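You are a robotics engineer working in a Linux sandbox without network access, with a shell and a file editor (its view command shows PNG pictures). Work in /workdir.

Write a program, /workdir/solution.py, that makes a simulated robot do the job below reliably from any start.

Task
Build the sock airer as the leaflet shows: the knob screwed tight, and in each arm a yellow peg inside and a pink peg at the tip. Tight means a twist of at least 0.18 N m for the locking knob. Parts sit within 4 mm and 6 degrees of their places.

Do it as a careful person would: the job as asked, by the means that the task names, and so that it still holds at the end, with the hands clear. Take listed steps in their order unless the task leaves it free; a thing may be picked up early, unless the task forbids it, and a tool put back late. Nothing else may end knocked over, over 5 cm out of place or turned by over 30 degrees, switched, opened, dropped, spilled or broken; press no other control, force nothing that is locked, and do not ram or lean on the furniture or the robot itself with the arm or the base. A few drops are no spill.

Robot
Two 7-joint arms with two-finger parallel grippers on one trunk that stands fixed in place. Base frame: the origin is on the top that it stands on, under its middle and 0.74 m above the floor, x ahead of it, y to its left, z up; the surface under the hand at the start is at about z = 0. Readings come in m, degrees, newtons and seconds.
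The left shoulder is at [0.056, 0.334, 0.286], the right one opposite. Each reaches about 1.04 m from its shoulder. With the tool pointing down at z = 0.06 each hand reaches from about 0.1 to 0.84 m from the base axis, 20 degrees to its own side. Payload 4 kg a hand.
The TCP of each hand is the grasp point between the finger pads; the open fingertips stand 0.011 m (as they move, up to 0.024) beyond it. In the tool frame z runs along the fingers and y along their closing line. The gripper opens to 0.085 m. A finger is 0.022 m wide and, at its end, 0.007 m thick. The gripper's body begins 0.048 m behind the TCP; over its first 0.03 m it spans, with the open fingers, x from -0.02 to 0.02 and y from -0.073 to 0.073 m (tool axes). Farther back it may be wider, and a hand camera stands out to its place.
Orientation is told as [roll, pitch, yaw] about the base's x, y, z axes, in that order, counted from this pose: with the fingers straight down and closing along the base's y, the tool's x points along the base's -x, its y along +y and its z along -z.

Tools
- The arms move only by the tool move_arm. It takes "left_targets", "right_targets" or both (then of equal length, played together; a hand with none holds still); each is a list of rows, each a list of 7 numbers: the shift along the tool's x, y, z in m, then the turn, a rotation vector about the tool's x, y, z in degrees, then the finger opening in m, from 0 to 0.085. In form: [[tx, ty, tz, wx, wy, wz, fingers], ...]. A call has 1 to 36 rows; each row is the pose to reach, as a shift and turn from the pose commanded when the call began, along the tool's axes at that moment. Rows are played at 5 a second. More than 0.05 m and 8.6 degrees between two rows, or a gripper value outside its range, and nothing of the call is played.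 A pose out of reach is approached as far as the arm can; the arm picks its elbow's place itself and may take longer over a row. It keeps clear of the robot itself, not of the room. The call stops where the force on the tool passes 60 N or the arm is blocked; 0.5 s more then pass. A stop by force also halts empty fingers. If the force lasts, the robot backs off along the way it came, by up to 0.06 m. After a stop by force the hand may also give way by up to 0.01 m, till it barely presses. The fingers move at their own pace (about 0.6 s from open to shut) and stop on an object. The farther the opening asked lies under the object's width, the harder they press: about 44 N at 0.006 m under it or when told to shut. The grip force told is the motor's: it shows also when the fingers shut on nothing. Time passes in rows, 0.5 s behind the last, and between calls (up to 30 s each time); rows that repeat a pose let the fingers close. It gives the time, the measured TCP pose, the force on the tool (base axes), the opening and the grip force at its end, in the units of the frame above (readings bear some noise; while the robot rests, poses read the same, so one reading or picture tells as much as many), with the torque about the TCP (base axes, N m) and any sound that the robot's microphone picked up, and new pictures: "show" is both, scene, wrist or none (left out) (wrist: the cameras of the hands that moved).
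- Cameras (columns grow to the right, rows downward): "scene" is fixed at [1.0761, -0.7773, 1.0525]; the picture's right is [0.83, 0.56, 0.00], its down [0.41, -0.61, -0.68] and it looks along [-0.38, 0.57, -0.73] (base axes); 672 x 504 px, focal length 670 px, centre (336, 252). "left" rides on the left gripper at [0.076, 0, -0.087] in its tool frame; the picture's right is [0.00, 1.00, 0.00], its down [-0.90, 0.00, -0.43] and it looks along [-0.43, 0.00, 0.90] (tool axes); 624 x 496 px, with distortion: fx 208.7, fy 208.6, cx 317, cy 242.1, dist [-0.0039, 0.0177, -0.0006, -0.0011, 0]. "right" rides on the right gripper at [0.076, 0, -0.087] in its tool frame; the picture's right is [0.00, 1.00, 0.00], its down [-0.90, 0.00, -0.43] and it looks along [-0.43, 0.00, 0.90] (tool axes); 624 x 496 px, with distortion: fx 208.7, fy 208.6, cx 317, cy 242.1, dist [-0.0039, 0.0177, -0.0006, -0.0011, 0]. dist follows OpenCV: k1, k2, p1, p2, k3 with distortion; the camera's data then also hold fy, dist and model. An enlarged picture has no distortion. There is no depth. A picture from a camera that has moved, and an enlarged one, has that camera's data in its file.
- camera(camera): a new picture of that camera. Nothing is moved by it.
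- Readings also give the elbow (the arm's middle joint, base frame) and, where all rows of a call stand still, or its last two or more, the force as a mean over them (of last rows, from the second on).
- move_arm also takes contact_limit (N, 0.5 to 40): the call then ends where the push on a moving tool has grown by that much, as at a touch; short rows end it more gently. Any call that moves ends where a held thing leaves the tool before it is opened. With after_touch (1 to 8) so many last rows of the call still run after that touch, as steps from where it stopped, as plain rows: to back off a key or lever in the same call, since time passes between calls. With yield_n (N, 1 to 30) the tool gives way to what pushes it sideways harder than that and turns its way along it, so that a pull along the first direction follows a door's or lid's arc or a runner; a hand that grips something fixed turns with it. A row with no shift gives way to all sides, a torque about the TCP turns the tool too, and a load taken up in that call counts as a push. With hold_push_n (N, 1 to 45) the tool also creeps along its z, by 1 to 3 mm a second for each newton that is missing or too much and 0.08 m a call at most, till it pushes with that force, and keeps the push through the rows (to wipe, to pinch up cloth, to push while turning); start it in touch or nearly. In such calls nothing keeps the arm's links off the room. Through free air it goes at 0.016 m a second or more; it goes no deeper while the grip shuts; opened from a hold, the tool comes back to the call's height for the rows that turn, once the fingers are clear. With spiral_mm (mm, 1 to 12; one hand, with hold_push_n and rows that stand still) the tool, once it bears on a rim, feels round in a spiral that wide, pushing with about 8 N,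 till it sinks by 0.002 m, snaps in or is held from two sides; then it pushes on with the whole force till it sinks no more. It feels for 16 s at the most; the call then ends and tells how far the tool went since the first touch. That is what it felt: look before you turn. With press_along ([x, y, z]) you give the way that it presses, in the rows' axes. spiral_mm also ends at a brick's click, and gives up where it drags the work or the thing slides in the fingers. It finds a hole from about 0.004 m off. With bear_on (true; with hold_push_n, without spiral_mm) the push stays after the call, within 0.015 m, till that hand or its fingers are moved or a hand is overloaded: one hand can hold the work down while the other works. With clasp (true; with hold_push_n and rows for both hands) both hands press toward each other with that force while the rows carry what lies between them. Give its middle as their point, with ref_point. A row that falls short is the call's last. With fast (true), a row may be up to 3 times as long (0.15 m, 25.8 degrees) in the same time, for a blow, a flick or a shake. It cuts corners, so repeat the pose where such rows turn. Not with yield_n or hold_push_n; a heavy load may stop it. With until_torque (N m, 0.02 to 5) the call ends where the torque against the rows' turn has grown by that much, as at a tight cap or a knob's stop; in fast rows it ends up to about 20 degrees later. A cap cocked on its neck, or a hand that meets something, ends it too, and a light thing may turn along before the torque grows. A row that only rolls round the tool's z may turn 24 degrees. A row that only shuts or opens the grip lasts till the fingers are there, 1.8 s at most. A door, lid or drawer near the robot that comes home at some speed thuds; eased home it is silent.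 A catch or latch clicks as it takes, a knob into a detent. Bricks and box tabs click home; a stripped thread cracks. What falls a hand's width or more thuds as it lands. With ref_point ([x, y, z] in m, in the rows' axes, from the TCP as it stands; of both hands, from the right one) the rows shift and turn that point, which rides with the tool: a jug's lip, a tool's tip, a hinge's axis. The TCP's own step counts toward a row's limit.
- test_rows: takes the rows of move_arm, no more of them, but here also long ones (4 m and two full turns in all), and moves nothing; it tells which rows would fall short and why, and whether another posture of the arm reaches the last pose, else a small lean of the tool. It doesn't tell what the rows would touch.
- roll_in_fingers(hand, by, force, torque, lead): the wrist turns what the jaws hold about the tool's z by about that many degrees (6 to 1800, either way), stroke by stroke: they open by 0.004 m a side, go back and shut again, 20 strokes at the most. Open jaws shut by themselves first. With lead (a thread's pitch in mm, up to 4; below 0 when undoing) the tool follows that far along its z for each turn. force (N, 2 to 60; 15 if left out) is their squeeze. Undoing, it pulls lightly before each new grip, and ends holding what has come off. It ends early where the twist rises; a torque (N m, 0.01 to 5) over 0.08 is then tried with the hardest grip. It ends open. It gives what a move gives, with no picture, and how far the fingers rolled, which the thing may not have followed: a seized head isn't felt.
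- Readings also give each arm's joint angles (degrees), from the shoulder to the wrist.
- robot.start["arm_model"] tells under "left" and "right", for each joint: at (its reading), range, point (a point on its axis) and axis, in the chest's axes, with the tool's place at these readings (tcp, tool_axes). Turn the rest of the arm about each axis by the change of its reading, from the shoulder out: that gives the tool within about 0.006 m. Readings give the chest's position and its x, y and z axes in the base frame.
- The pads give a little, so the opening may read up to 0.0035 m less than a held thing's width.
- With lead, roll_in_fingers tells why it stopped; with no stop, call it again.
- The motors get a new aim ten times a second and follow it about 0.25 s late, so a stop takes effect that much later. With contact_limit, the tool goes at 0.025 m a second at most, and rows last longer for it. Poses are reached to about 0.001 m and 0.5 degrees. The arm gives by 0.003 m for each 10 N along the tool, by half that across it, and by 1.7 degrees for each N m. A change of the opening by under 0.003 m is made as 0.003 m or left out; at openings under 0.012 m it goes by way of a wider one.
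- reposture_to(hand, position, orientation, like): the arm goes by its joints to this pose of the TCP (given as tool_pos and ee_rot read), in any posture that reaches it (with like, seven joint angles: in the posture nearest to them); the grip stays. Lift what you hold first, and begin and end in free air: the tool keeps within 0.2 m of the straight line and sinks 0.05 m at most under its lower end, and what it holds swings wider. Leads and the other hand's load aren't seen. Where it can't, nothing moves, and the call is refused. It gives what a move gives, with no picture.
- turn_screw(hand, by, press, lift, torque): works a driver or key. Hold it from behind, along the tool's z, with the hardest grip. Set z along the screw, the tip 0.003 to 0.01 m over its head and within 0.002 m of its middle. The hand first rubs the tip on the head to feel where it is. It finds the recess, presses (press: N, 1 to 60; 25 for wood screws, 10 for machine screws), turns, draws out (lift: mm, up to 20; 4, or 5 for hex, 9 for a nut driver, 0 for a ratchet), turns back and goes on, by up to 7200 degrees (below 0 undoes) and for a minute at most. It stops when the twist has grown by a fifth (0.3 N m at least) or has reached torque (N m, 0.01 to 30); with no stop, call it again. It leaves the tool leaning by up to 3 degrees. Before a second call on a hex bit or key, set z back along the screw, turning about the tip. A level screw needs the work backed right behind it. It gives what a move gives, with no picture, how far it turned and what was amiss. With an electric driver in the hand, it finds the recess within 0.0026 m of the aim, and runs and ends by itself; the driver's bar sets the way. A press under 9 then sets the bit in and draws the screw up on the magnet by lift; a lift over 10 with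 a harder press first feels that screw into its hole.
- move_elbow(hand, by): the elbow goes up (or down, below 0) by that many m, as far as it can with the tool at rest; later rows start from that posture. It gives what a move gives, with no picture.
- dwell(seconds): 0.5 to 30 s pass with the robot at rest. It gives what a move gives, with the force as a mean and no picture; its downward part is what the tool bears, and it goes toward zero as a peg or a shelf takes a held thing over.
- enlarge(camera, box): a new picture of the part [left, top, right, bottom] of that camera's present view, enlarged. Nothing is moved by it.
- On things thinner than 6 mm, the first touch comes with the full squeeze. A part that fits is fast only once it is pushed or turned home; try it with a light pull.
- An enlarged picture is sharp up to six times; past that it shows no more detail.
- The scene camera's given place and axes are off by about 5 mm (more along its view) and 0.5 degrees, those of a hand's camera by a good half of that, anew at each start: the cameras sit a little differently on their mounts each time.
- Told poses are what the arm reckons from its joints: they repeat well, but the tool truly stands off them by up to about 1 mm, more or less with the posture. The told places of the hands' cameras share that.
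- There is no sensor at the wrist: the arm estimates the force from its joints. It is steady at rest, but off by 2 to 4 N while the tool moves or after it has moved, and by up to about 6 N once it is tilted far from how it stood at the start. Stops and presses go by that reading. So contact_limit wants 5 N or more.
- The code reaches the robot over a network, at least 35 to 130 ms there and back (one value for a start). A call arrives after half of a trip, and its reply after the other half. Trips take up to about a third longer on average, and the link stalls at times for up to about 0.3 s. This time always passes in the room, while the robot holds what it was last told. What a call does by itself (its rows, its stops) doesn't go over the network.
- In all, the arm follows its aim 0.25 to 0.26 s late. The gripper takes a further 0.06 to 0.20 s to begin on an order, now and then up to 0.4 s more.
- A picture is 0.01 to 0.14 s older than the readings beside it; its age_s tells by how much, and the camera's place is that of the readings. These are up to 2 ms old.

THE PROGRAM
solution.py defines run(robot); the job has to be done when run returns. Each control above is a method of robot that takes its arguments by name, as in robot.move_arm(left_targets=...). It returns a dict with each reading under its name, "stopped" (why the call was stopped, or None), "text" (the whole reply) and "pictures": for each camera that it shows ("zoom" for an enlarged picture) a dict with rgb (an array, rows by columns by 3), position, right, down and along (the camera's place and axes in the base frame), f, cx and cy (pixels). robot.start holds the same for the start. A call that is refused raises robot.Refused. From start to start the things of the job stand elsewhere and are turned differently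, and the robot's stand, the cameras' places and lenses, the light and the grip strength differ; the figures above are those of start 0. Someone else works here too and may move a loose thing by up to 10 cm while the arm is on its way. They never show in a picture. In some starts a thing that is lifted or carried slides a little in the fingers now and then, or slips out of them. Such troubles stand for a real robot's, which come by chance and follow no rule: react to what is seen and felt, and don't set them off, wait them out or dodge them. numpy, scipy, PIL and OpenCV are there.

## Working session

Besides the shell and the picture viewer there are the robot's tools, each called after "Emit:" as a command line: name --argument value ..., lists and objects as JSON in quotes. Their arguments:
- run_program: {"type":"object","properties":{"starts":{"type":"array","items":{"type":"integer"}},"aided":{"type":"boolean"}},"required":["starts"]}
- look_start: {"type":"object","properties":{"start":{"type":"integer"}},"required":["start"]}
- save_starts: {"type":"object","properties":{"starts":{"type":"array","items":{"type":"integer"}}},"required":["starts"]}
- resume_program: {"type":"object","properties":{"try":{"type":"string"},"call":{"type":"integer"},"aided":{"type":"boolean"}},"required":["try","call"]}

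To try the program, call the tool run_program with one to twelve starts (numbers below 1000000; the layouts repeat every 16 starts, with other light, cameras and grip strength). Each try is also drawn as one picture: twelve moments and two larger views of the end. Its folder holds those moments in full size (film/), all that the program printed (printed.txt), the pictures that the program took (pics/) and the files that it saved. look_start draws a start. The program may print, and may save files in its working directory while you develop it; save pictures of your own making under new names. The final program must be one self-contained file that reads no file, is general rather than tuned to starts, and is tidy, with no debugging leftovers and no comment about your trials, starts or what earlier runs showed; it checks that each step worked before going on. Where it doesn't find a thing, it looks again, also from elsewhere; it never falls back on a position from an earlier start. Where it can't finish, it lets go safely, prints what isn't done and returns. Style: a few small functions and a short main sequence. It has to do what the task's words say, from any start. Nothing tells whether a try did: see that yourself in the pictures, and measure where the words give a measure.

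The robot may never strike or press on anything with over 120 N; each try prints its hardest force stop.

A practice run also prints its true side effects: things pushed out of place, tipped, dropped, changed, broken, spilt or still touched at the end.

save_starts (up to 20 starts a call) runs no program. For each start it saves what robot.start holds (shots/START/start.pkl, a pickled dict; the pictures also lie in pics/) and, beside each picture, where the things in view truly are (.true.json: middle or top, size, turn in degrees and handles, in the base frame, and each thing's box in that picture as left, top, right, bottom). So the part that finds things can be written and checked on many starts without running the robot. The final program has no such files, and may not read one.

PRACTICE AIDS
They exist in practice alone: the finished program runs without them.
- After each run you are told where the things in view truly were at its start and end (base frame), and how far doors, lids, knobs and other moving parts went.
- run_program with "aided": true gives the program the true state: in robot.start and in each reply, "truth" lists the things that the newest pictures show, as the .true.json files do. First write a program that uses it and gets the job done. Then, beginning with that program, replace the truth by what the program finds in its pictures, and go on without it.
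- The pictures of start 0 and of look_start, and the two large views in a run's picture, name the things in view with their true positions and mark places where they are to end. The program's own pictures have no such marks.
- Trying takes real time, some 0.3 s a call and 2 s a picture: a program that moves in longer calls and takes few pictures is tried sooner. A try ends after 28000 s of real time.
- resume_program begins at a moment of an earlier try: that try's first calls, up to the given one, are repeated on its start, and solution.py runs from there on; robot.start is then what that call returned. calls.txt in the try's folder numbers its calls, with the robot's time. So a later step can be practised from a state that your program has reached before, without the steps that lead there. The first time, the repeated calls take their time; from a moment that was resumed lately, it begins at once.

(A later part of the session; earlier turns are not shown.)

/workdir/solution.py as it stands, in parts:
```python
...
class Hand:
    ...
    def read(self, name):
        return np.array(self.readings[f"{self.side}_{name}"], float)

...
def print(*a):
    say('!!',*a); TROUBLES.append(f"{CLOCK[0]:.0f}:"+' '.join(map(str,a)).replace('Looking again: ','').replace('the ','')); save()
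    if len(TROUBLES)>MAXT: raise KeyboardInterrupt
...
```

View /workdir/tmp/a.png

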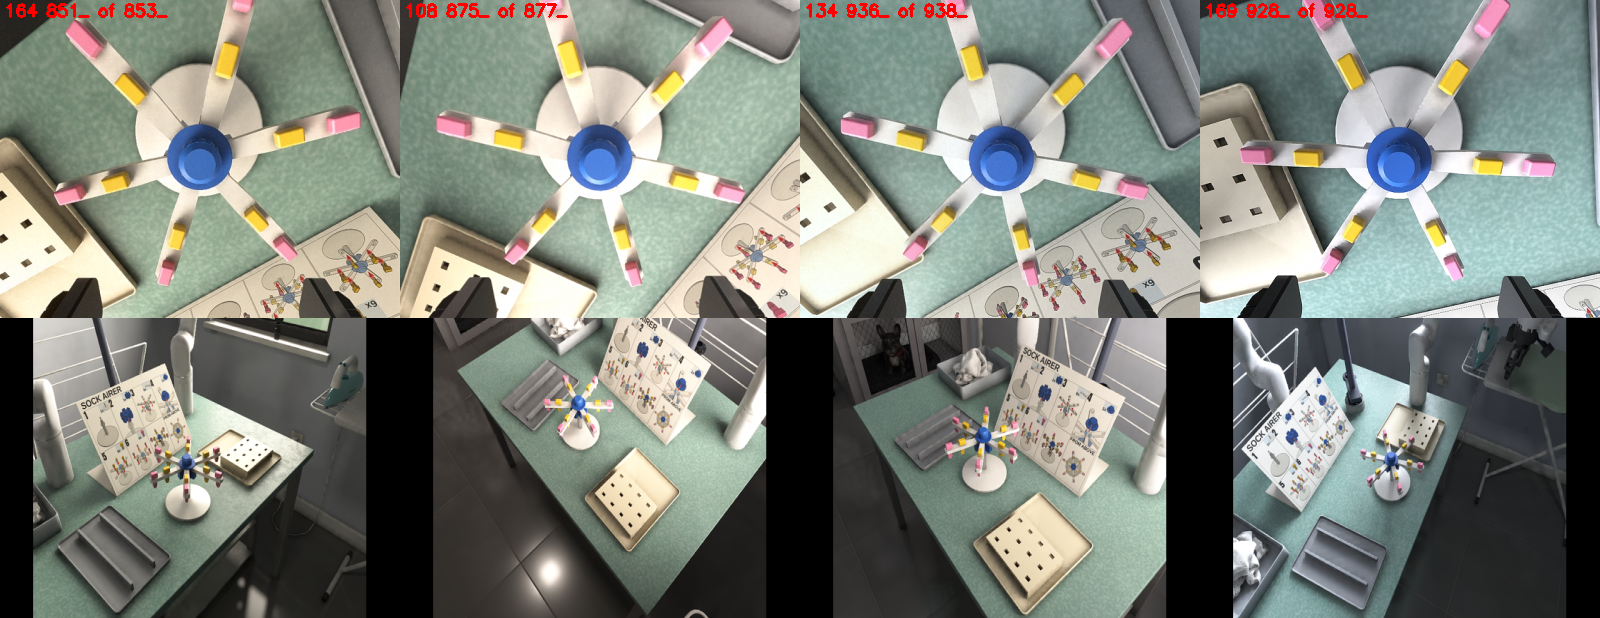

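```bash
cd /workdir && cat src/00_head.py src/40_hand.py
```

```text
"""Builds the sock airer: hub, six arms, locking knob, six yellow and six pink pegs.

Every thing is a solid model that is fitted to the edges in the hand cameras' pictures. A part is
gripped where there is room, passed to the other hand if it lies the wrong way up, measured against
its seat in one picture, pushed home and looked at again. Poses are 4 x 4 matrices in the base frame,
in metres; the models' dimensions are in millimetres.
"""
import contextlib
import itertools
from collections import namedtuple
from functools import cached_property, lru_cache

import cv2
import numpy as np
from scipy import ndimage
from scipy.spatial import ConvexHull
from scipy.spatial.transform import Rotation

MM = 0.001
X, Y, Z = np.eye(3)
DOWN = np.diag([-1.0, 1.0, -1.0])


# ---------------------------------------------------------------- hands

OPEN, LOW = 85, 0.22
CAMERA = pose((0.076, 0, -0.087), np.c_[Y, unit([-0.903, 0, -0.43]), unit([-0.43, 0, 0.903])])


class Trouble(Exception):
    """A step did not go as planned."""


class Slipped(Trouble):
    """The fingers have shut on nothing where they held a part."""


def back(T, distance):
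    """The tool pose drawn back along the fingers."""
    return shifted(T, -distance * T[:3, 2])


def straight(A, B, step=0.045):
    """Rows on the straight way from pose A to pose B, without A."""
    length, angle = gap(A, B)
    count = max(1, int(np.ceil(max(length / step, angle / 8.2))))
    return [nudged(A, difference(B, A) * k / count) for k in range(1, count + 1)]


def through(poses):
    """Rows on straight ways from the first pose through the others."""
    return [T for A, B in zip(poses, poses[1:]) if not np.allclose(A, B) for T in straight(A, B)]


def swings(A, B):
    """Two ways from pose A to pose B that turn about the vertical, one each way round."""
    D = B[:3, :3] @ A[:3, :3].T
    yaw = np.degrees(np.arctan2(D[1, 0] - D[0, 1], D[0, 0] + D[1, 1]))
    rest = difference(pose(B[:3, 3], turn(Z, -yaw) @ B[:3, :3]), A)
    for angle in np.radians([yaw, yaw - np.copysign(360, yaw)]):
        count = 1 + int(max(np.linalg.norm(rest[:3]) / 0.04, np.hypot(angle, np.linalg.norm(rest[3:])) / 0.135))
        yield [nudged(nudged(A, rest * s), np.r_[0, 0, 0, 0, 0, angle * s]) for s in np.linspace(0, 1, count + 1)]


class Hand:
    """One arm with its gripper and its camera. Openings are in mm."""

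    def __init__(self, robot, readings, side):
        self.robot, self.readings, self.side = robot, readings, side
        self.kinematics, self.lens = Kinematics(robot.start, side), robot.start["pictures"][side]
        self.column = Body(COLUMN, pose(self.kinematics.shoulder * [1, 1, 0]))
        self.mount, self.white, self.calibrated = np.eye(4), np.ones(3), False
        self.asked, self.held, self.hold, self.other, self.descent = OPEN, None, None, None, []

    def call(self, control, **arguments):
        reply = getattr(self.robot, control)(**arguments)
        self.readings.update(reply)
        if self.held:
            self.held.T = self.T @ self.hold
        return reply

    def read(self, name):
        return np.array(self.readings[f"{self.side}_{name}"], float)

    @property
    def T(self):
        return pose(self.read("tool_pos"), Rotation.from_euler("xyz", self.read("ee_rot"), True).as_matrix() @ DOWN)

    @property
    def opening(self):
        return int(np.clip(round(float(self.read("opening")) / MM), 0, OPEN))

    @property
    def posture(self):
        return self.read("joint angles")

    @property
    def force(self):
        return self.read("wrist_force")

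    def limbs(self, q):
        """The forearm and the upper arm in a posture."""
        joints = self.kinematics.forward(q[None])[1][0]
        shoulder, elbow, wrist = self.kinematics.shoulder, joints[3], joints[5]
        return [Body(FOREARM, pointing(elbow, wrist - elbow)), Body(UPPER_ARM, pointing(shoulder, elbow - shoulder))]

    @property
    def bodies(self):
        return [Body(gripper(self.opening), self.T), *self.limbs(self.posture), self.column]

    def lookout(self, inward=-30, pitch=0):
        """A high pose ahead of the shoulder, turned toward the other hand by so many degrees."""
        ahead = turn(Z, inward if self.side == "right" else -inward)
        return pose(self.column.T[:3, 3] + ahead @ [0.42 + pitch / 500, 0, 0.36], ahead @ turn(Z, 180) @ DOWN @ turn(Y, pitch))

    @cached_property
    def parked_posture(self):
        return next(self.postures([self.lookout()], ()))

    @cached_property
    def parked_bodies(self):
        return [Body(gripper(OPEN), self.lookout()), *self.limbs(self.parked_posture), self.column]

    def take(self, part):
        """From now on the part rides with the tool, where it is now."""
        self.held, self.hold = part, inverse(self.T) @ part.T

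    def play(self, poses, opening=None, **options):
        """Moves through the poses; gives the reason if the robot stopped on the way."""
        self.asked = self.asked if opening is None else min(opening, OPEN)
        for first in range(0, len(poses), 36):
            rows = [[*map(float, np.r_[D[:3, 3], np.degrees(rotvec(D[:3, :3]))]), self.asked * MM]
                    for D in inverse(self.T) @ np.array(poses[first:first + 36])]
            stopped = self.call("move_arm", **{f"{self.side}_targets": rows}, **options)["stopped"]
            if self.held and self.opening < 4:
                raise Slipped("the part slipped out of the fingers")
            if stopped:
                return stopped
        return None

    def line(self, T, step=0.045, **options):
        return self.play(straight(self.T, T, step), **options)

    def trim(self, T):
        """Goes to a pose nearby and takes out the small error that a move leaves."""
        for _ in range(3):
            length, angle = gap(T, self.T)
            if length < 0.35 * MM and angle < 0.3:
                break
            self.line(T)

    def fingers(self, opening):
        self.play([self.T], opening)

    def limb_room(self, q, obstacles, limit):
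        return min(clearance(limb, [body for body in obstacles if body is not self.column], limit) for limb in self.limbs(q))

    def tool_room(self, T, obstacles, limit):
        """How far the gripper and what it holds keep from the obstacles at a pose."""
        moving = [Body(gripper(max(self.opening, self.asked)), T)] + ([self.held.at(T @ self.hold)] if self.held else [])
        return min(clearance(body, [*obstacles, self.column], limit) for body in moving)

    def postures(self, poses, obstacles):
        """Postures that reach the first pose and go on to the others with the limbs clear, the easiest first."""
        swivels = np.array([0.0, -20, 20, -40, 40, -65, 65])
        goals = np.repeat(np.array(poses)[:, None], len(swivels), axis=1)
        chain = [self.kinematics.solve(goals[0], swivels)]
        for T in goals[1:]:
            chain.append(self.kinematics.settle(chain[-1], T, 4))
        margin = np.min([self.kinematics.margin(q, T) for q, T in zip(chain, goals)], axis=0)
        for i in np.argsort(np.abs(swivels) / 4 - np.minimum(margin, 20))[:4]:
            if margin[i] > 5 and all(self.limb_room(q[i], obstacles, 0.02) > 0.015 for q in chain):
                yield chain[0][i]

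    def reaches(self, poses, obstacles):
        return next(self.postures(poses, obstacles), None) is not None

    def routes(self, start, goal):
        """Rows from pose to pose, over the things on the table or else direct, with the wrist kept in reach."""
        ends = self.kinematics.stretch(np.array([start, goal]))
        for lead, height in itertools.product((0, 0.1), (0.23, 0.32, 0.42, 0.0)):
            first, last = (back(T, lead * (T[2, 3] < LOW - 0.02)) for T in (start, goal))
            for swing in swings(*(shifted(T, Z * max(0, height - T[2, 3])) for T in (first, last))):
                way = [start]
                for T in (first, *self.kinematics.within(np.array(swing), min(0.3, *ends), max(0.69, *ends)), last):
                    if min(np.dot(gap(T, end), (1, MM)) for end in (way[-1], goal)) > 0.002:
                        way.append(T)
                yield through([*way, goal]) or [goal]

    def passable(self, start, posture, rows, obstacles, onward=()):
        """Whether on these rows from a pose and posture the joints stay in range and nothing is touched."""
        poses, postures = rows + through([rows[-1], *onward]), [posture]
        for T in poses:
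            postures.append(self.kinematics.settle(postures[-1][None], T[None], 2)[0])
        margins = self.kinematics.margin(np.array(postures), np.array([start, *poses]))
        if margins[1:].min() < min(3, margins[0] - 1) or np.abs(np.diff(postures, axis=0)).max() > 30:
            return False
        here, there = (self.tool_room(T, obstacles, 0.012) - 0.002 for T in (start, rows[-1]))
        limbs_need = self.limb_room(posture, obstacles, 0.004) - 0.002
        return (all(self.tool_room(T, obstacles, 0.012) > min(here, max(there, 0)) for T in rows)
                and all(self.limb_room(q, obstacles, 0.004) > limbs_need for q in postures[1:]))

    def route(self, start, posture, goal, obstacles, onward=()):
        return next((rows for rows in self.routes(start, goal) if self.passable(start, posture, rows, obstacles, onward)), None)

    def travel(self, goal, things, opening=None, onward=()):
        """Goes to a pose in free air, in a posture from which the onward poses can be reached."""
        obstacles = [thing for thing in things if thing is not self.held] + self.other.bodies
        self.asked = self.asked if opening is None or self.held else min(opening, OPEN)
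        rows = self.route(self.T, self.posture, goal, obstacles, onward) or self.change_posture(goal, obstacles, onward)
        for T in rows or ():
            self.descent = [T] if T[2, 3] > LOW else [*self.descent, T]
        if not rows or self.play(rows) or gap(self.T, goal)[0] > 0.01:
            raise Trouble(f"the {self.side} hand found no way to its goal")

    def high(self, T, far=0.66):
        """The pose raised well over the table, with the wrist at most so far from the shoulder."""
        return self.kinematics.within(shifted(T, Z * max(0, 0.36 - T[2, 3]))[None], 0.33, far)[0]

    def rise(self, obstacles):
        """Goes high over the table, if need be after a step aside, or else gently back the way that it came down."""
        asides = [self.T] + [shifted(self.T, turn(Z, way) @ (0.08, 0, 0)) for way in range(0, 360, 45)]
        ways = (straight(self.T, T, 0.02) + rows for T in asides for rows in self.routes(T, self.high(T)))
        if rows := next((rows for rows in ways if self.passable(self.T, self.posture, rows, obstacles)), None):
            self.play(rows)
        elif self.T[2, 3] < LOW:
            self.play(through([self.T, *self.descent[::-1]]), contact_limit=8)

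    def change_posture(self, goal, obstacles, onward):
        """Goes by the joints, high over the table, to a posture from which a route leads to the goal, and gives that."""
        self.rise(obstacles)
        for above in (self.high(goal, far) for far in (0.66, 0.55, 0.45)):
            for q in self.postures([above], obstacles) if self.tool_room(above, obstacles, 0.02) > 0.015 else ():
                if (rows := self.route(above, q, goal, obstacles, onward)) and self.repose(above, q, obstacles):
                    return through([self.T, above]) + rows
        return None

    def repose(self, T, q, obstacles):
        """Goes by the joints to a pose and posture, in one leg or three, if that way is clear; tells whether it did."""
        postures = np.linspace(self.posture, q, 13)[1:]
        way = list(zip([*self.kinematics.forward(postures[:-1])[0], T], postures))
        if all(self.tool_room(P, obstacles, 0.02) > 0.015 and self.limb_room(like, obstacles, MM) > 0 for P, like in way):
            for legs in (way[-1:], way[3::4]):
                with contextlib.suppress(self.robot.Refused):
                    for P, like in legs:
                        self.call("reposture_to", hand=self.side, position=P[:3, 3].tolist(), like=like.tolist(),
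                                  orientation=Rotation.from_matrix(P[:3, :3] @ DOWN).as_euler("xyz", True).tolist())
                    return True
        return False

    def park(self, things):
        """Goes out of the other hand's way, with the elbow too."""
        if gap(self.T, self.lookout())[0] > 0.01:
            self.travel(self.lookout(), things)
            if gap(self.bodies[1].T, self.parked_bodies[1].T)[0] > 0.02:
                self.repose(self.lookout(), self.parked_posture, [thing for thing in things if thing is not self.held])

    def look(self, point=None, radius=1.0):
        """A picture of the surroundings of a point, or of all that the camera sees."""
        x, y, depth = Z if point is None else apply(inverse(self.T @ CAMERA @ self.mount), point)
        size, scale = np.array(self.lens["rgb"].shape[1::-1]), self.lens["f"] / max(depth, 0.02)
        half = size / size[1] * np.clip(np.inf if point is None else radius * scale, size[1] / 12, size[1] / 2)
        centre = np.clip([x * scale + self.lens["cx"], y * scale + self.lens["cy"]], half, size - half)
        reply = self.call("enlarge", camera=self.side, box=[int(v) for v in np.r_[centre - half, centre + half]])
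        return View(reply["pictures"]["zoom"], self.mount, self.white, self.bodies[:1] + self.other.bodies)

    def vantages(self, point, distance, things, pitches=(0, -25, 20, -45)):
        """Tool poses from which the camera sees a point clear of the fingers, the handiest first."""
        poses = []
        for yaw, pitch in itertools.product(range(0, 360, 30), pitches):
            R = turn(Z, yaw) @ DOWN @ turn(Y, pitch)
            poses.append(pose(point - R @ (distance * unit([-0.2, 0, 1]) + CAMERA[:3, 3]), R))
        poses = np.array(poses)
        cost = self.kinematics.strain(poses) + [gap(T, self.T)[1] / 60 for T in poses]
        obstacles = [thing for thing in things if thing not in (self.held, self.other.held)] + self.other.parked_bodies
        for i in np.argsort(cost)[:np.isfinite(cost).sum()]:
            if self.tool_room(poses[i], obstacles, 0.02) > 0.015 and self.reaches([poses[i]], obstacles):
                yield poses[i]
```

```bash
cd /workdir && python3 build.py && awk 'length>140' solution.py | wc -l; python3 -m pyflakes solution.py 2>&1 | head; grep -n "open(\|pickle\|truth\|print(\|TODO\|start [0-9]\|debug" solution.py; cp solution.py tmp/solution_042.py; cat src/45_parts.py src/60_plan.py
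```

```text
2231 lines
0
python3.13: No module named pyflakes
2213:            print(f"Looking again: {problem}.")
2230:    print("Not done: " + ", ".join(undone) if undone else "The airer is built.")
# ---------------------------------------------------------------- parts, their grips and their seats

Grasp = namedtuple("Grasp", "T width cost family")
Offset = namedtuple("Offset", "aside above angle spin")
Site = namedtuple("Site", "centre across up half_across half_up width cost")


class Kind:
    """One kind of part, with lengths in mm.

    Spins are the turns that leave it the same. Entry is how far it goes into its seat, under a push of up to
    force newtons, and shorts are how far from home the hand may leave it. From there it is driven home
    with the fingertips at a point and an opening.
    """

    def __init__(self, name, solid, colour, count, spins, sites, entry, force, shorts, drive):
        self.name, self.solid, self.colour, self.count, self.sites = name, solid, colour, count, sites
        self.spins = [upright((0, 0, 0), 360 * k / spins) for k in range(spins)]
        self.entry, self.force, self.shorts, self.drive = entry * MM, force, np.array(shorts) * MM, drive

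    @cached_property
    def grasps(self):
        """Tool poses in the part's frame: all round each pair of faces, with the pads at several depths.

        Those cost more in which the pads cover little, or the camera sees a peg end-on.
        """
        result = []
        for number, site in enumerate(self.sites):
            face = np.array([a * site.half_across * site.across + b * site.half_up * site.up
                             for a, b in itertools.product(np.linspace(-0.9, 0.9, 10), repeat=2)])
            closing = np.cross(site.across, site.up)
            for angle, y in itertools.product(range(0, 360, 15), (1, -1)):
                z = turn(closing, angle) @ -site.up
                R = np.c_[np.cross(y * closing, z), y * closing, z]
                for aside, depth in itertools.product((0, -7, 7), (-1, 1.5, 3.5, 5.5, 8, 12)):
                    covered = np.mean((np.abs(face @ R[:, 0] - aside) < 11) & (face @ z < depth))
                    tcp = (site.centre + R @ [aside, 0, depth - fingertip(site.width)]) * MM
                    if covered > 0.28:
                        cost = site.cost + 4 * (1 - covered) ** 2 + 0.1 * abs(aside) + 0.02 * abs(depth - 5.5)
                        if self.solid is PEG:
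                            cost += 2 * ramp(abs(unit(tcp + R @ CAMERA[:3, 3] + Z * 0.03)[2]), 0.9, 0.98)
                        result.append(Grasp(pose(tcp, R), round(site.width), cost, (number, angle, y)))
        return result

    @cached_property
    def grasp_table(self):
        return np.array([g.T for g in self.grasps]), np.array([g.cost for g in self.grasps])


def around(count, z, half_across, half_up, width, cost=0.0):
    """Gripping sites across a part's upright axis, in evenly spread directions."""
    return [Site(Z * z, turn(Z, 180 * k / count) @ Y, Z, half_across, half_up, width, cost) for k in range(count)]


PEG_SITES = [Site(Z * 7.5, X, Z, 9.5, 6.5, 12, 0), Site(Z * 7.5, Y, Z, 5, 6.5, 21, 0.6),
             Site(Z * -16, X, Z, 6.5, 8, 8, 0.6), Site(Z * -16, Y, Z, 4, 8, 13, 0.6), Site(Z * -9, X, Y, 3.5, 2.7, 48, 4)]
ARM_SITES = [*(Site(X * x + Z * 5, X, Z, 11, 5, width, cost)
               for x, width, cost in ((8, 16, 1.5), (47, 19, 0), (68, 19, 0.8), (90, 19, 1.6))),
             *(Site(X * x + Z * 5, X, Y, 11, 9, 10, cost) for x, cost in ((22, 0.4), (47, 0), (70, 0.3), (94, 0.6))),
             *(Site(X * x + Z * 5, X, turn(X, roll) @ Z, 11, 1.5, 21.5, 4) for x in (47, 68) for roll in (-28, 28)),
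             *around(2, -11, 5, 7, 10, 1.5)]
KNOB_SITES = around(6, 15, 3, 7, 33) + around(6, 2, 3, 2, 54, 1.5)

HUBS = Kind("hub", HUB, "blue", 1, 6, around(3, 17, 8, 9, 61.5), 25.8, 10, [0], ((0, 0, 26), 20))
ARMS = Kind("arm", ARM, None, 6, 1, ARM_SITES, 21, 9, [0], ((6, 0, 10), 0))
KNOBS = Kind("locking knob", KNOB, "blue", 1, 12, KNOB_SITES, 13.8, 6, [7.8], ((0, 0, 12), 48))
YELLOW_PEGS = Kind("yellow peg", PEG, "yellow", 6, 2, PEG_SITES, 33, 24, [0, 9], ((0, 0, 15), 0))
PINK_PEGS = Kind("pink peg", PEG, "pink", 6, 2, PEG_SITES, 33, 24, [0, 9], ((0, 0, 15), 0))
KINDS = [HUBS, ARMS, KNOBS, YELLOW_PEGS, PINK_PEGS]


class Part(Body):
    def __init__(self, kind, T):
        super().__init__(kind.solid, T, kind.colour)
        self.kind, self.mishaps = kind, 0


class Seat:
    """A place for a part on the body that takes it: a position in mm and a turn, in that body's frame."""

    def __init__(self, kind, holder, position, yaw=0.0):
        self.kind, self.holder, self.part, self.drives = kind, holder, None, 0
        self.home, self.tight, self.missed = False, kind is not KNOBS, False
        self.place = upright((0, 0, 0), yaw) @ pose(np.array(position) * MM)

    @property
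    def T(self):
        return self.holder.T @ self.place

    @property
    def slack(self):
        """How high a part may seem to stand and still count as home: more so once it has been driven in."""
        return min((1.0 if self.kind.solid is PEG else 2.0) + 1.2 * self.drives, 3.2) * MM

    @property
    def swing(self):
        """By how many degrees its part stands turned in the seat."""
        return yaw_of(inverse(self.T @ self.offset(self.part.T).spin) @ self.part.T)

    def offset(self, T):
        """How a part at a pose stands to the seat: metres aside, metres above, degrees turned, and the nearest spin."""
        spin = min(self.kind.spins, key=lambda spin: gap(T, self.T @ spin)[1])
        shift = T[:3, 3] - self.T[:3, 3]
        return Offset(np.linalg.norm(shift[:2]), shift[2], tilt_of(T) if self.kind is KNOBS else gap(T, self.T @ spin)[1], spin)
# ---------------------------------------------------------------- planning grips

HOVER, TIGHTEST, ROOMY = 0.06, 0.7 * MM, 4 * MM
Fingers = namedtuple("Fingers", "cost opening")
Pickup = namedtuple("Pickup", "cost part hand grasp opening away onward")
Delivery = namedtuple("Delivery", "cost seat spin opening short")
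Handover = namedtuple("Handover", "cost grasp opening release place")
Spot = namedtuple("Spot", "cost T")


def cheapest(bounds, option_at):
    """The cheapest option that holds up, given an array of lower bounds on the options' costs."""
    best = None
    for flat in np.argsort(bounds, axis=None):
        index = np.unravel_index(flat, bounds.shape)
        if bounds[index] >= (best.cost if best else np.inf):
            break
        option = option_at(*index)
        if option and (best is None or option.cost < best.cost):
            best = option
    return best


@lru_cache(maxsize=None)
def sound(kind, index):
    """Whether in one of a kind's grasps nothing but the pads touches the part."""
    grasp = kind.grasps[index]
    return clearance(Body(gripper(grasp.width + 2), pose(Z) @ grasp.T), [Body(kind.solid, pose(Z))], MM) > 0.2 * MM


def finger_room(T, width, part, others, spares=(14, 9, 5)):
    """The opening at which the fingers best get to a grip on a part and away again, if there is one."""
    def least(opening, bodies, distances):
        return min(clearance(Body(gripper(min(opening, OPEN)), back(T, d)), bodies, ROOMY) for d in distances)

    shut, way, options = least(width, others, [0]), (0, 0.008, 0.018, 0.035, HOVER), []
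    for spare in spares if shut > TIGHTEST else ():
        room = min(shut, least(width + spare, others, way))
        if room > TIGHTEST and least(width + spare, [part], way[1:4]) > TIGHTEST:
            options.append(Fingers(3 * ramp(-room, -ROOMY, -TIGHTEST) + ramp(-spare, -14, -5) ** 2 * 2, width + spare))
            if room == shut:
                break
    return min(options, default=None)


def exits(part, others):
    """The shifts after which a part can rise freely: none or, where something is over it, a little up and then aside."""
    def room(shift, body):
        return separation(part.at(shifted(part.T, shift)), [body], ROOMY)

    def keeps(body, shifts, distance):
        return all(room(shift, body) > min(distance, 1.3 * distance) - 0.5 * MM for shift in shifts)

    def free(lift, aside, margin):
        sliding, rising = np.linspace(lift, aside, 4), np.linspace(aside + Z * 0.004, aside + Z * 0.052, 9)
        return all(keeps(body, sliding, min(resting, 0)) and keeps(body, rising, min(max(resting, raised), margin))
                   for body, resting, raised in near)

    near = [(body, room(0 * Z, body), room(Z * 0.004, body)) for body in others if separation(part, [body], 0.07) < 0.07]
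    ways = [(Z * lift, turn(Z, way) @ (reach, 0, lift))
            for reach, lift in itertools.product((0.016, 0.032), (0.0015, 0.011)) for way in range(0, 360, 45)]
    for margin in (ROOMY, MM):
        if free(0 * Z, 0 * Z, margin):
            return [(0 * Z, 0 * Z)]
        if found := list(itertools.islice((way for way in ways if free(*way, margin)), 4)):
            return found
    return []


def way_out(T, width, part, shifts, others):
    """The poses by which a gripped part comes free: through one of its exits, up, and back. None if it is stuck."""
    hold = inverse(T) @ part.T
    for (lift, aside), rise in itertools.product(shifts, (0.04, 0.012)):
        rising = [shifted(T, aside + Z * rise * share) for share in (0, 0.15, 0.4, 1)]
        drawing = [back(rising[-1], HOVER * share) for share in (0.15, 0.4, 0.7, 1)]
        if (all(clearance(part.at(P @ hold), others, ROOMY) > TIGHTEST for P in drawing)
                and all(clearance(Body(gripper(width), P), others, ROOMY) > TIGHTEST for P in rising + drawing)):
            return [shifted(T, lift), rising[0], rising[-1], drawing[-1]]
    return None


def turning_cost(T, poses):
    """A small cost for how far the tool has to turn from a pose to each of some others."""
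    return np.arccos(np.clip((np.einsum("ij,nij->n", T[:3, :3], poses[:, :3, :3]) - 1) / 2, -1, 1)) / 6


def failure_cost(T, poses):
    """A cost for gripping near a pose at which a grip has failed, and more for gripping in the same way."""
    distance = np.linalg.norm(poses[:, :3, 3] - T[:3, 3], axis=1)
    alike = (poses[:, :3, 2] @ T[:3, 2] > 0.98) & (np.abs(poses[:, :3, 1] @ T[:3, 1]) > 0.95)
    return 1.0 * (distance < 0.03) + 3.0 * (alike & (distance < 0.015))


class Planner:
    """Chooses how parts of one kind get from where they lie to the free seats, the farthest seat first."""

    def __init__(self, room, kind):
        self.room, self.kind = room, kind
        source = np.mean([part.middle for part in room.lying(kind)] or [room.stand.middle], axis=0)
        shoulder = min((hand.kinematics.shoulder for hand in room.hands), key=lambda s: np.linalg.norm(s - source))
        seats = sorted(room.free_seats(kind), key=lambda seat: -np.linalg.norm(seat.T[:3, 3] - shoulder))
        self.targets = [(seat, spin, 0.8 * rank) for rank, seat in enumerate(seats) for spin in kind.spins]
        self.deliveries = {}

    def delivery_bounds(self, hand, grips):
        """For tool poses in the part's frame, a lower bound on the cost of bringing it to each target."""
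        return np.array([hand.kinematics.strain(seat.T @ spin @ grips) + rank for seat, spin, rank in self.targets]).T

    def delivery_to(self, hand, part, grip, width, seat, spin, cost=0.0):
        """How a part held in a grip goes into a seat: all the way or, a peg, nearly so."""
        others = self.room.obstacles(hand, part)
        for short in self.kind.shorts:
            placed = part.at(shifted(seat.T @ spin, Z * short))
            T = placed.T @ grip
            fingers = finger_room(T, width, placed, others)
            if (fingers and all(clearance(Body(gripper(width), shifted(T, Z * z)), others, ROOMY) > TIGHTEST for z in (0.015, 0.035))
                    and hand.reaches([shifted(T, Z * 0.07), T, back(T, HOVER)], others)):
                return Delivery(cost + fingers.cost + 300 * (short - self.kind.shorts[0]), seat, spin, fingers.opening, short)
        return None

    def delivery(self, hand, part, grip, width):
        """The best way into any seat for a part held in a grip, if there is one."""
        bounds = self.delivery_bounds(hand, grip[None])[0]
        return cheapest(bounds, lambda i: self.delivery_to(hand, part, grip, width, *self.targets[i][:2], bounds[i]))

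    def grasp_delivery(self, hand, part, index):
        if (hand, index) not in self.deliveries:
            grasp = self.kind.grasps[index]
            self.deliveries[hand, index] = self.delivery(hand, part, grasp.T, grasp.width)
        return self.deliveries[hand, index]

    def meeting(self, giver, part, given, taken):
        """A pose of the part high over the table at which both hands reach their grips on it."""
        apart = unit(taken[:3, 2] - given[:3, 2])
        between = unit(np.cross(apart, np.cross(taken[:3, 2] + given[:3, 2] + 0.01 * given[:3, 0], apart)))
        across = Y * np.sign(giver.kinematics.shoulder[1])
        R = np.c_[across, -Z, np.cross(across, -Z)] @ np.array([apart, between, np.cross(apart, between)])
        things = self.room.besides(part)
        for pitch, x, yaw, z in itertools.product((0, -30, 30, -60, 60), (0.5, 0.42), (0, -25, 25), (0.27, 0.36)):
            place = pose((x, 0, z), turn(Z, yaw) @ turn(Y, pitch) @ R) @ pose(-(given[:3, 3] + taken[:3, 3]) / 2)
            bodies = []
            for hand, T in ((giver, place @ given), (giver.other, place @ taken)):
                q = next(hand.postures([T, back(T, HOVER)], things + bodies), None)
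                if q is None or clearance(Body(gripper(OPEN), T), things, 0.04) < 0.03:
                    break
                bodies += [*hand.limbs(q), Body(gripper(OPEN), T)]
            else:
                return place
        return None

    def handover(self, giver, part, given, width):
        """How the other hand takes over a part that is held in a grip, in a way that suits a seat."""
        def option_at(index):
            grasp, aloft = self.kind.grasps[index], part.at(pose(Z))
            G, T = aloft.T @ given, aloft.T @ grasp.T
            taking = sound(self.kind, index) and finger_room(T, grasp.width, aloft, [Body(gripper(width), G)], (20, 14))
            giving = taking and finger_room(G, width, aloft, [Body(gripper(grasp.width), T)], (14, 9))
            delivery = giving and self.grasp_delivery(giver.other, part, index)
            place = self.meeting(giver, part, given, grasp.T) if delivery else None
            if place is not None:
                return Handover(grasp.cost + taking.cost + giving.cost + delivery.cost, grasp, taking.opening, giving.opening, place)
            return None

        grips, costs = self.kind.grasp_table
        bounds = costs + self.delivery_bounds(giver.other, grips).min(axis=1)
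        crowded = (grips[:, :3, 2] @ given[:3, 2] > 0.6) | (np.linalg.norm(grips[:, :3, 3] - given[:3, 3], axis=1) < 0.02)
        bounds[crowded] = np.inf
        bounds[bounds > np.sort(bounds)[min(250, len(bounds) - 1)]] = np.inf
        return cheapest(bounds + 0.7, option_at)

    def pickup(self, parts, stay=None):
        """The best grip on any of the parts or, if none leads onward to a seat, one that at least gets a part out.

        Stay is a hand that hovers over one and should go on from there.
        """
        grips, costs = self.kind.grasp_table
        hands = self.room.hands
        reaching = np.array([[costs + hand.kinematics.strain(part.T @ grips) + 0.5 * (hand is not self.room.busy)
                              + turning_cost(hand.T, part.T @ grips) * (40 if hand is stay else 1) + 4 * (stay is hand.other)
                              + sum(failure_cost(T, part.T @ grips) for T in self.room.failed_grips)
                              for hand in hands] for part in parts])

        @lru_cache(maxsize=None)
        def exits_of(part):
            return exits(part, self.room.besides(part))

        @lru_cache(maxsize=None)
        def lifting(p, h, g):
            part, hand, grasp = parts[p], hands[h], self.kind.grasps[g]
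            T, others = part.T @ grasp.T, self.room.obstacles(hand, part)
            fingers = exits_of(part) and sound(self.kind, g) and finger_room(T, grasp.width, part, others)
            away = fingers and way_out(T, grasp.width, part, exits_of(part), others)
            if away and hand.reaches([back(T, HOVER), T, away[-1]], others):
                return Pickup(reaching[p, h, g] + fingers.cost, part, hand, grasp, fingers.opening, away, False)
            return None

        def direct(p, h, g):
            onward = lifting(p, h, g) and self.grasp_delivery(hands[h], parts[p], g)
            return onward and lifting(p, h, g)._replace(cost=lifting(p, h, g).cost + onward.cost, onward=True)

        def passed(p, h, g):
            grasp = self.kind.grasps[g]
            if not lifting(p, h, g) or (p, h, grasp.family) in tried:
                return None
            tried.add((p, h, grasp.family))
            onward = self.handover(hands[h], parts[p], grasp.T, grasp.width)
            return onward and lifting(p, h, g)._replace(cost=lifting(p, h, g).cost + onward.cost + 4, onward=True)

        tried = set()
        best = cheapest(reaching + [self.delivery_bounds(hand, grips).min(axis=1) for hand in hands], direct)
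        if best is None or best.cost > 9:
            bounds = reaching + 7
            other = cheapest(np.where(bounds < (best.cost if best else np.inf), bounds, np.inf), passed)
            best = min(filter(None, (best, other)), key=lambda option: option.cost, default=None)
        return best or cheapest(reaching, lifting)
```

```bash
cd /workdir && python3 - <<'E'
import ast,re,collections
s=open('solution.py').read(); t=ast.parse(s)
used=collections.Counter()
for n in ast.walk(t):
    if isinstance(n,ast.Name) and isinstance(n.ctx,ast.Load): used[n.id]+=1
    if isinstance(n,ast.Attribute) and isinstance(n.ctx,ast.Load): used[n.attr]+=1
defs=set()
for n in ast.walk(t):
    if isinstance(n,(ast.FunctionDef,ast.ClassDef)): defs.add(n.name)
    if isinstance(n,ast.Name) and isinstance(n.ctx,ast.Store): defs.add(n.id)
    if isinstance(n,ast.Attribute) and isinstance(n.ctx,ast.Store): defs.add(n.attr)
    if isinstance(n,ast.alias): defs.add(n.asname or n.name)
print([d for d in defs if not used[d]])
E
```

```text
['_', 'run']
```

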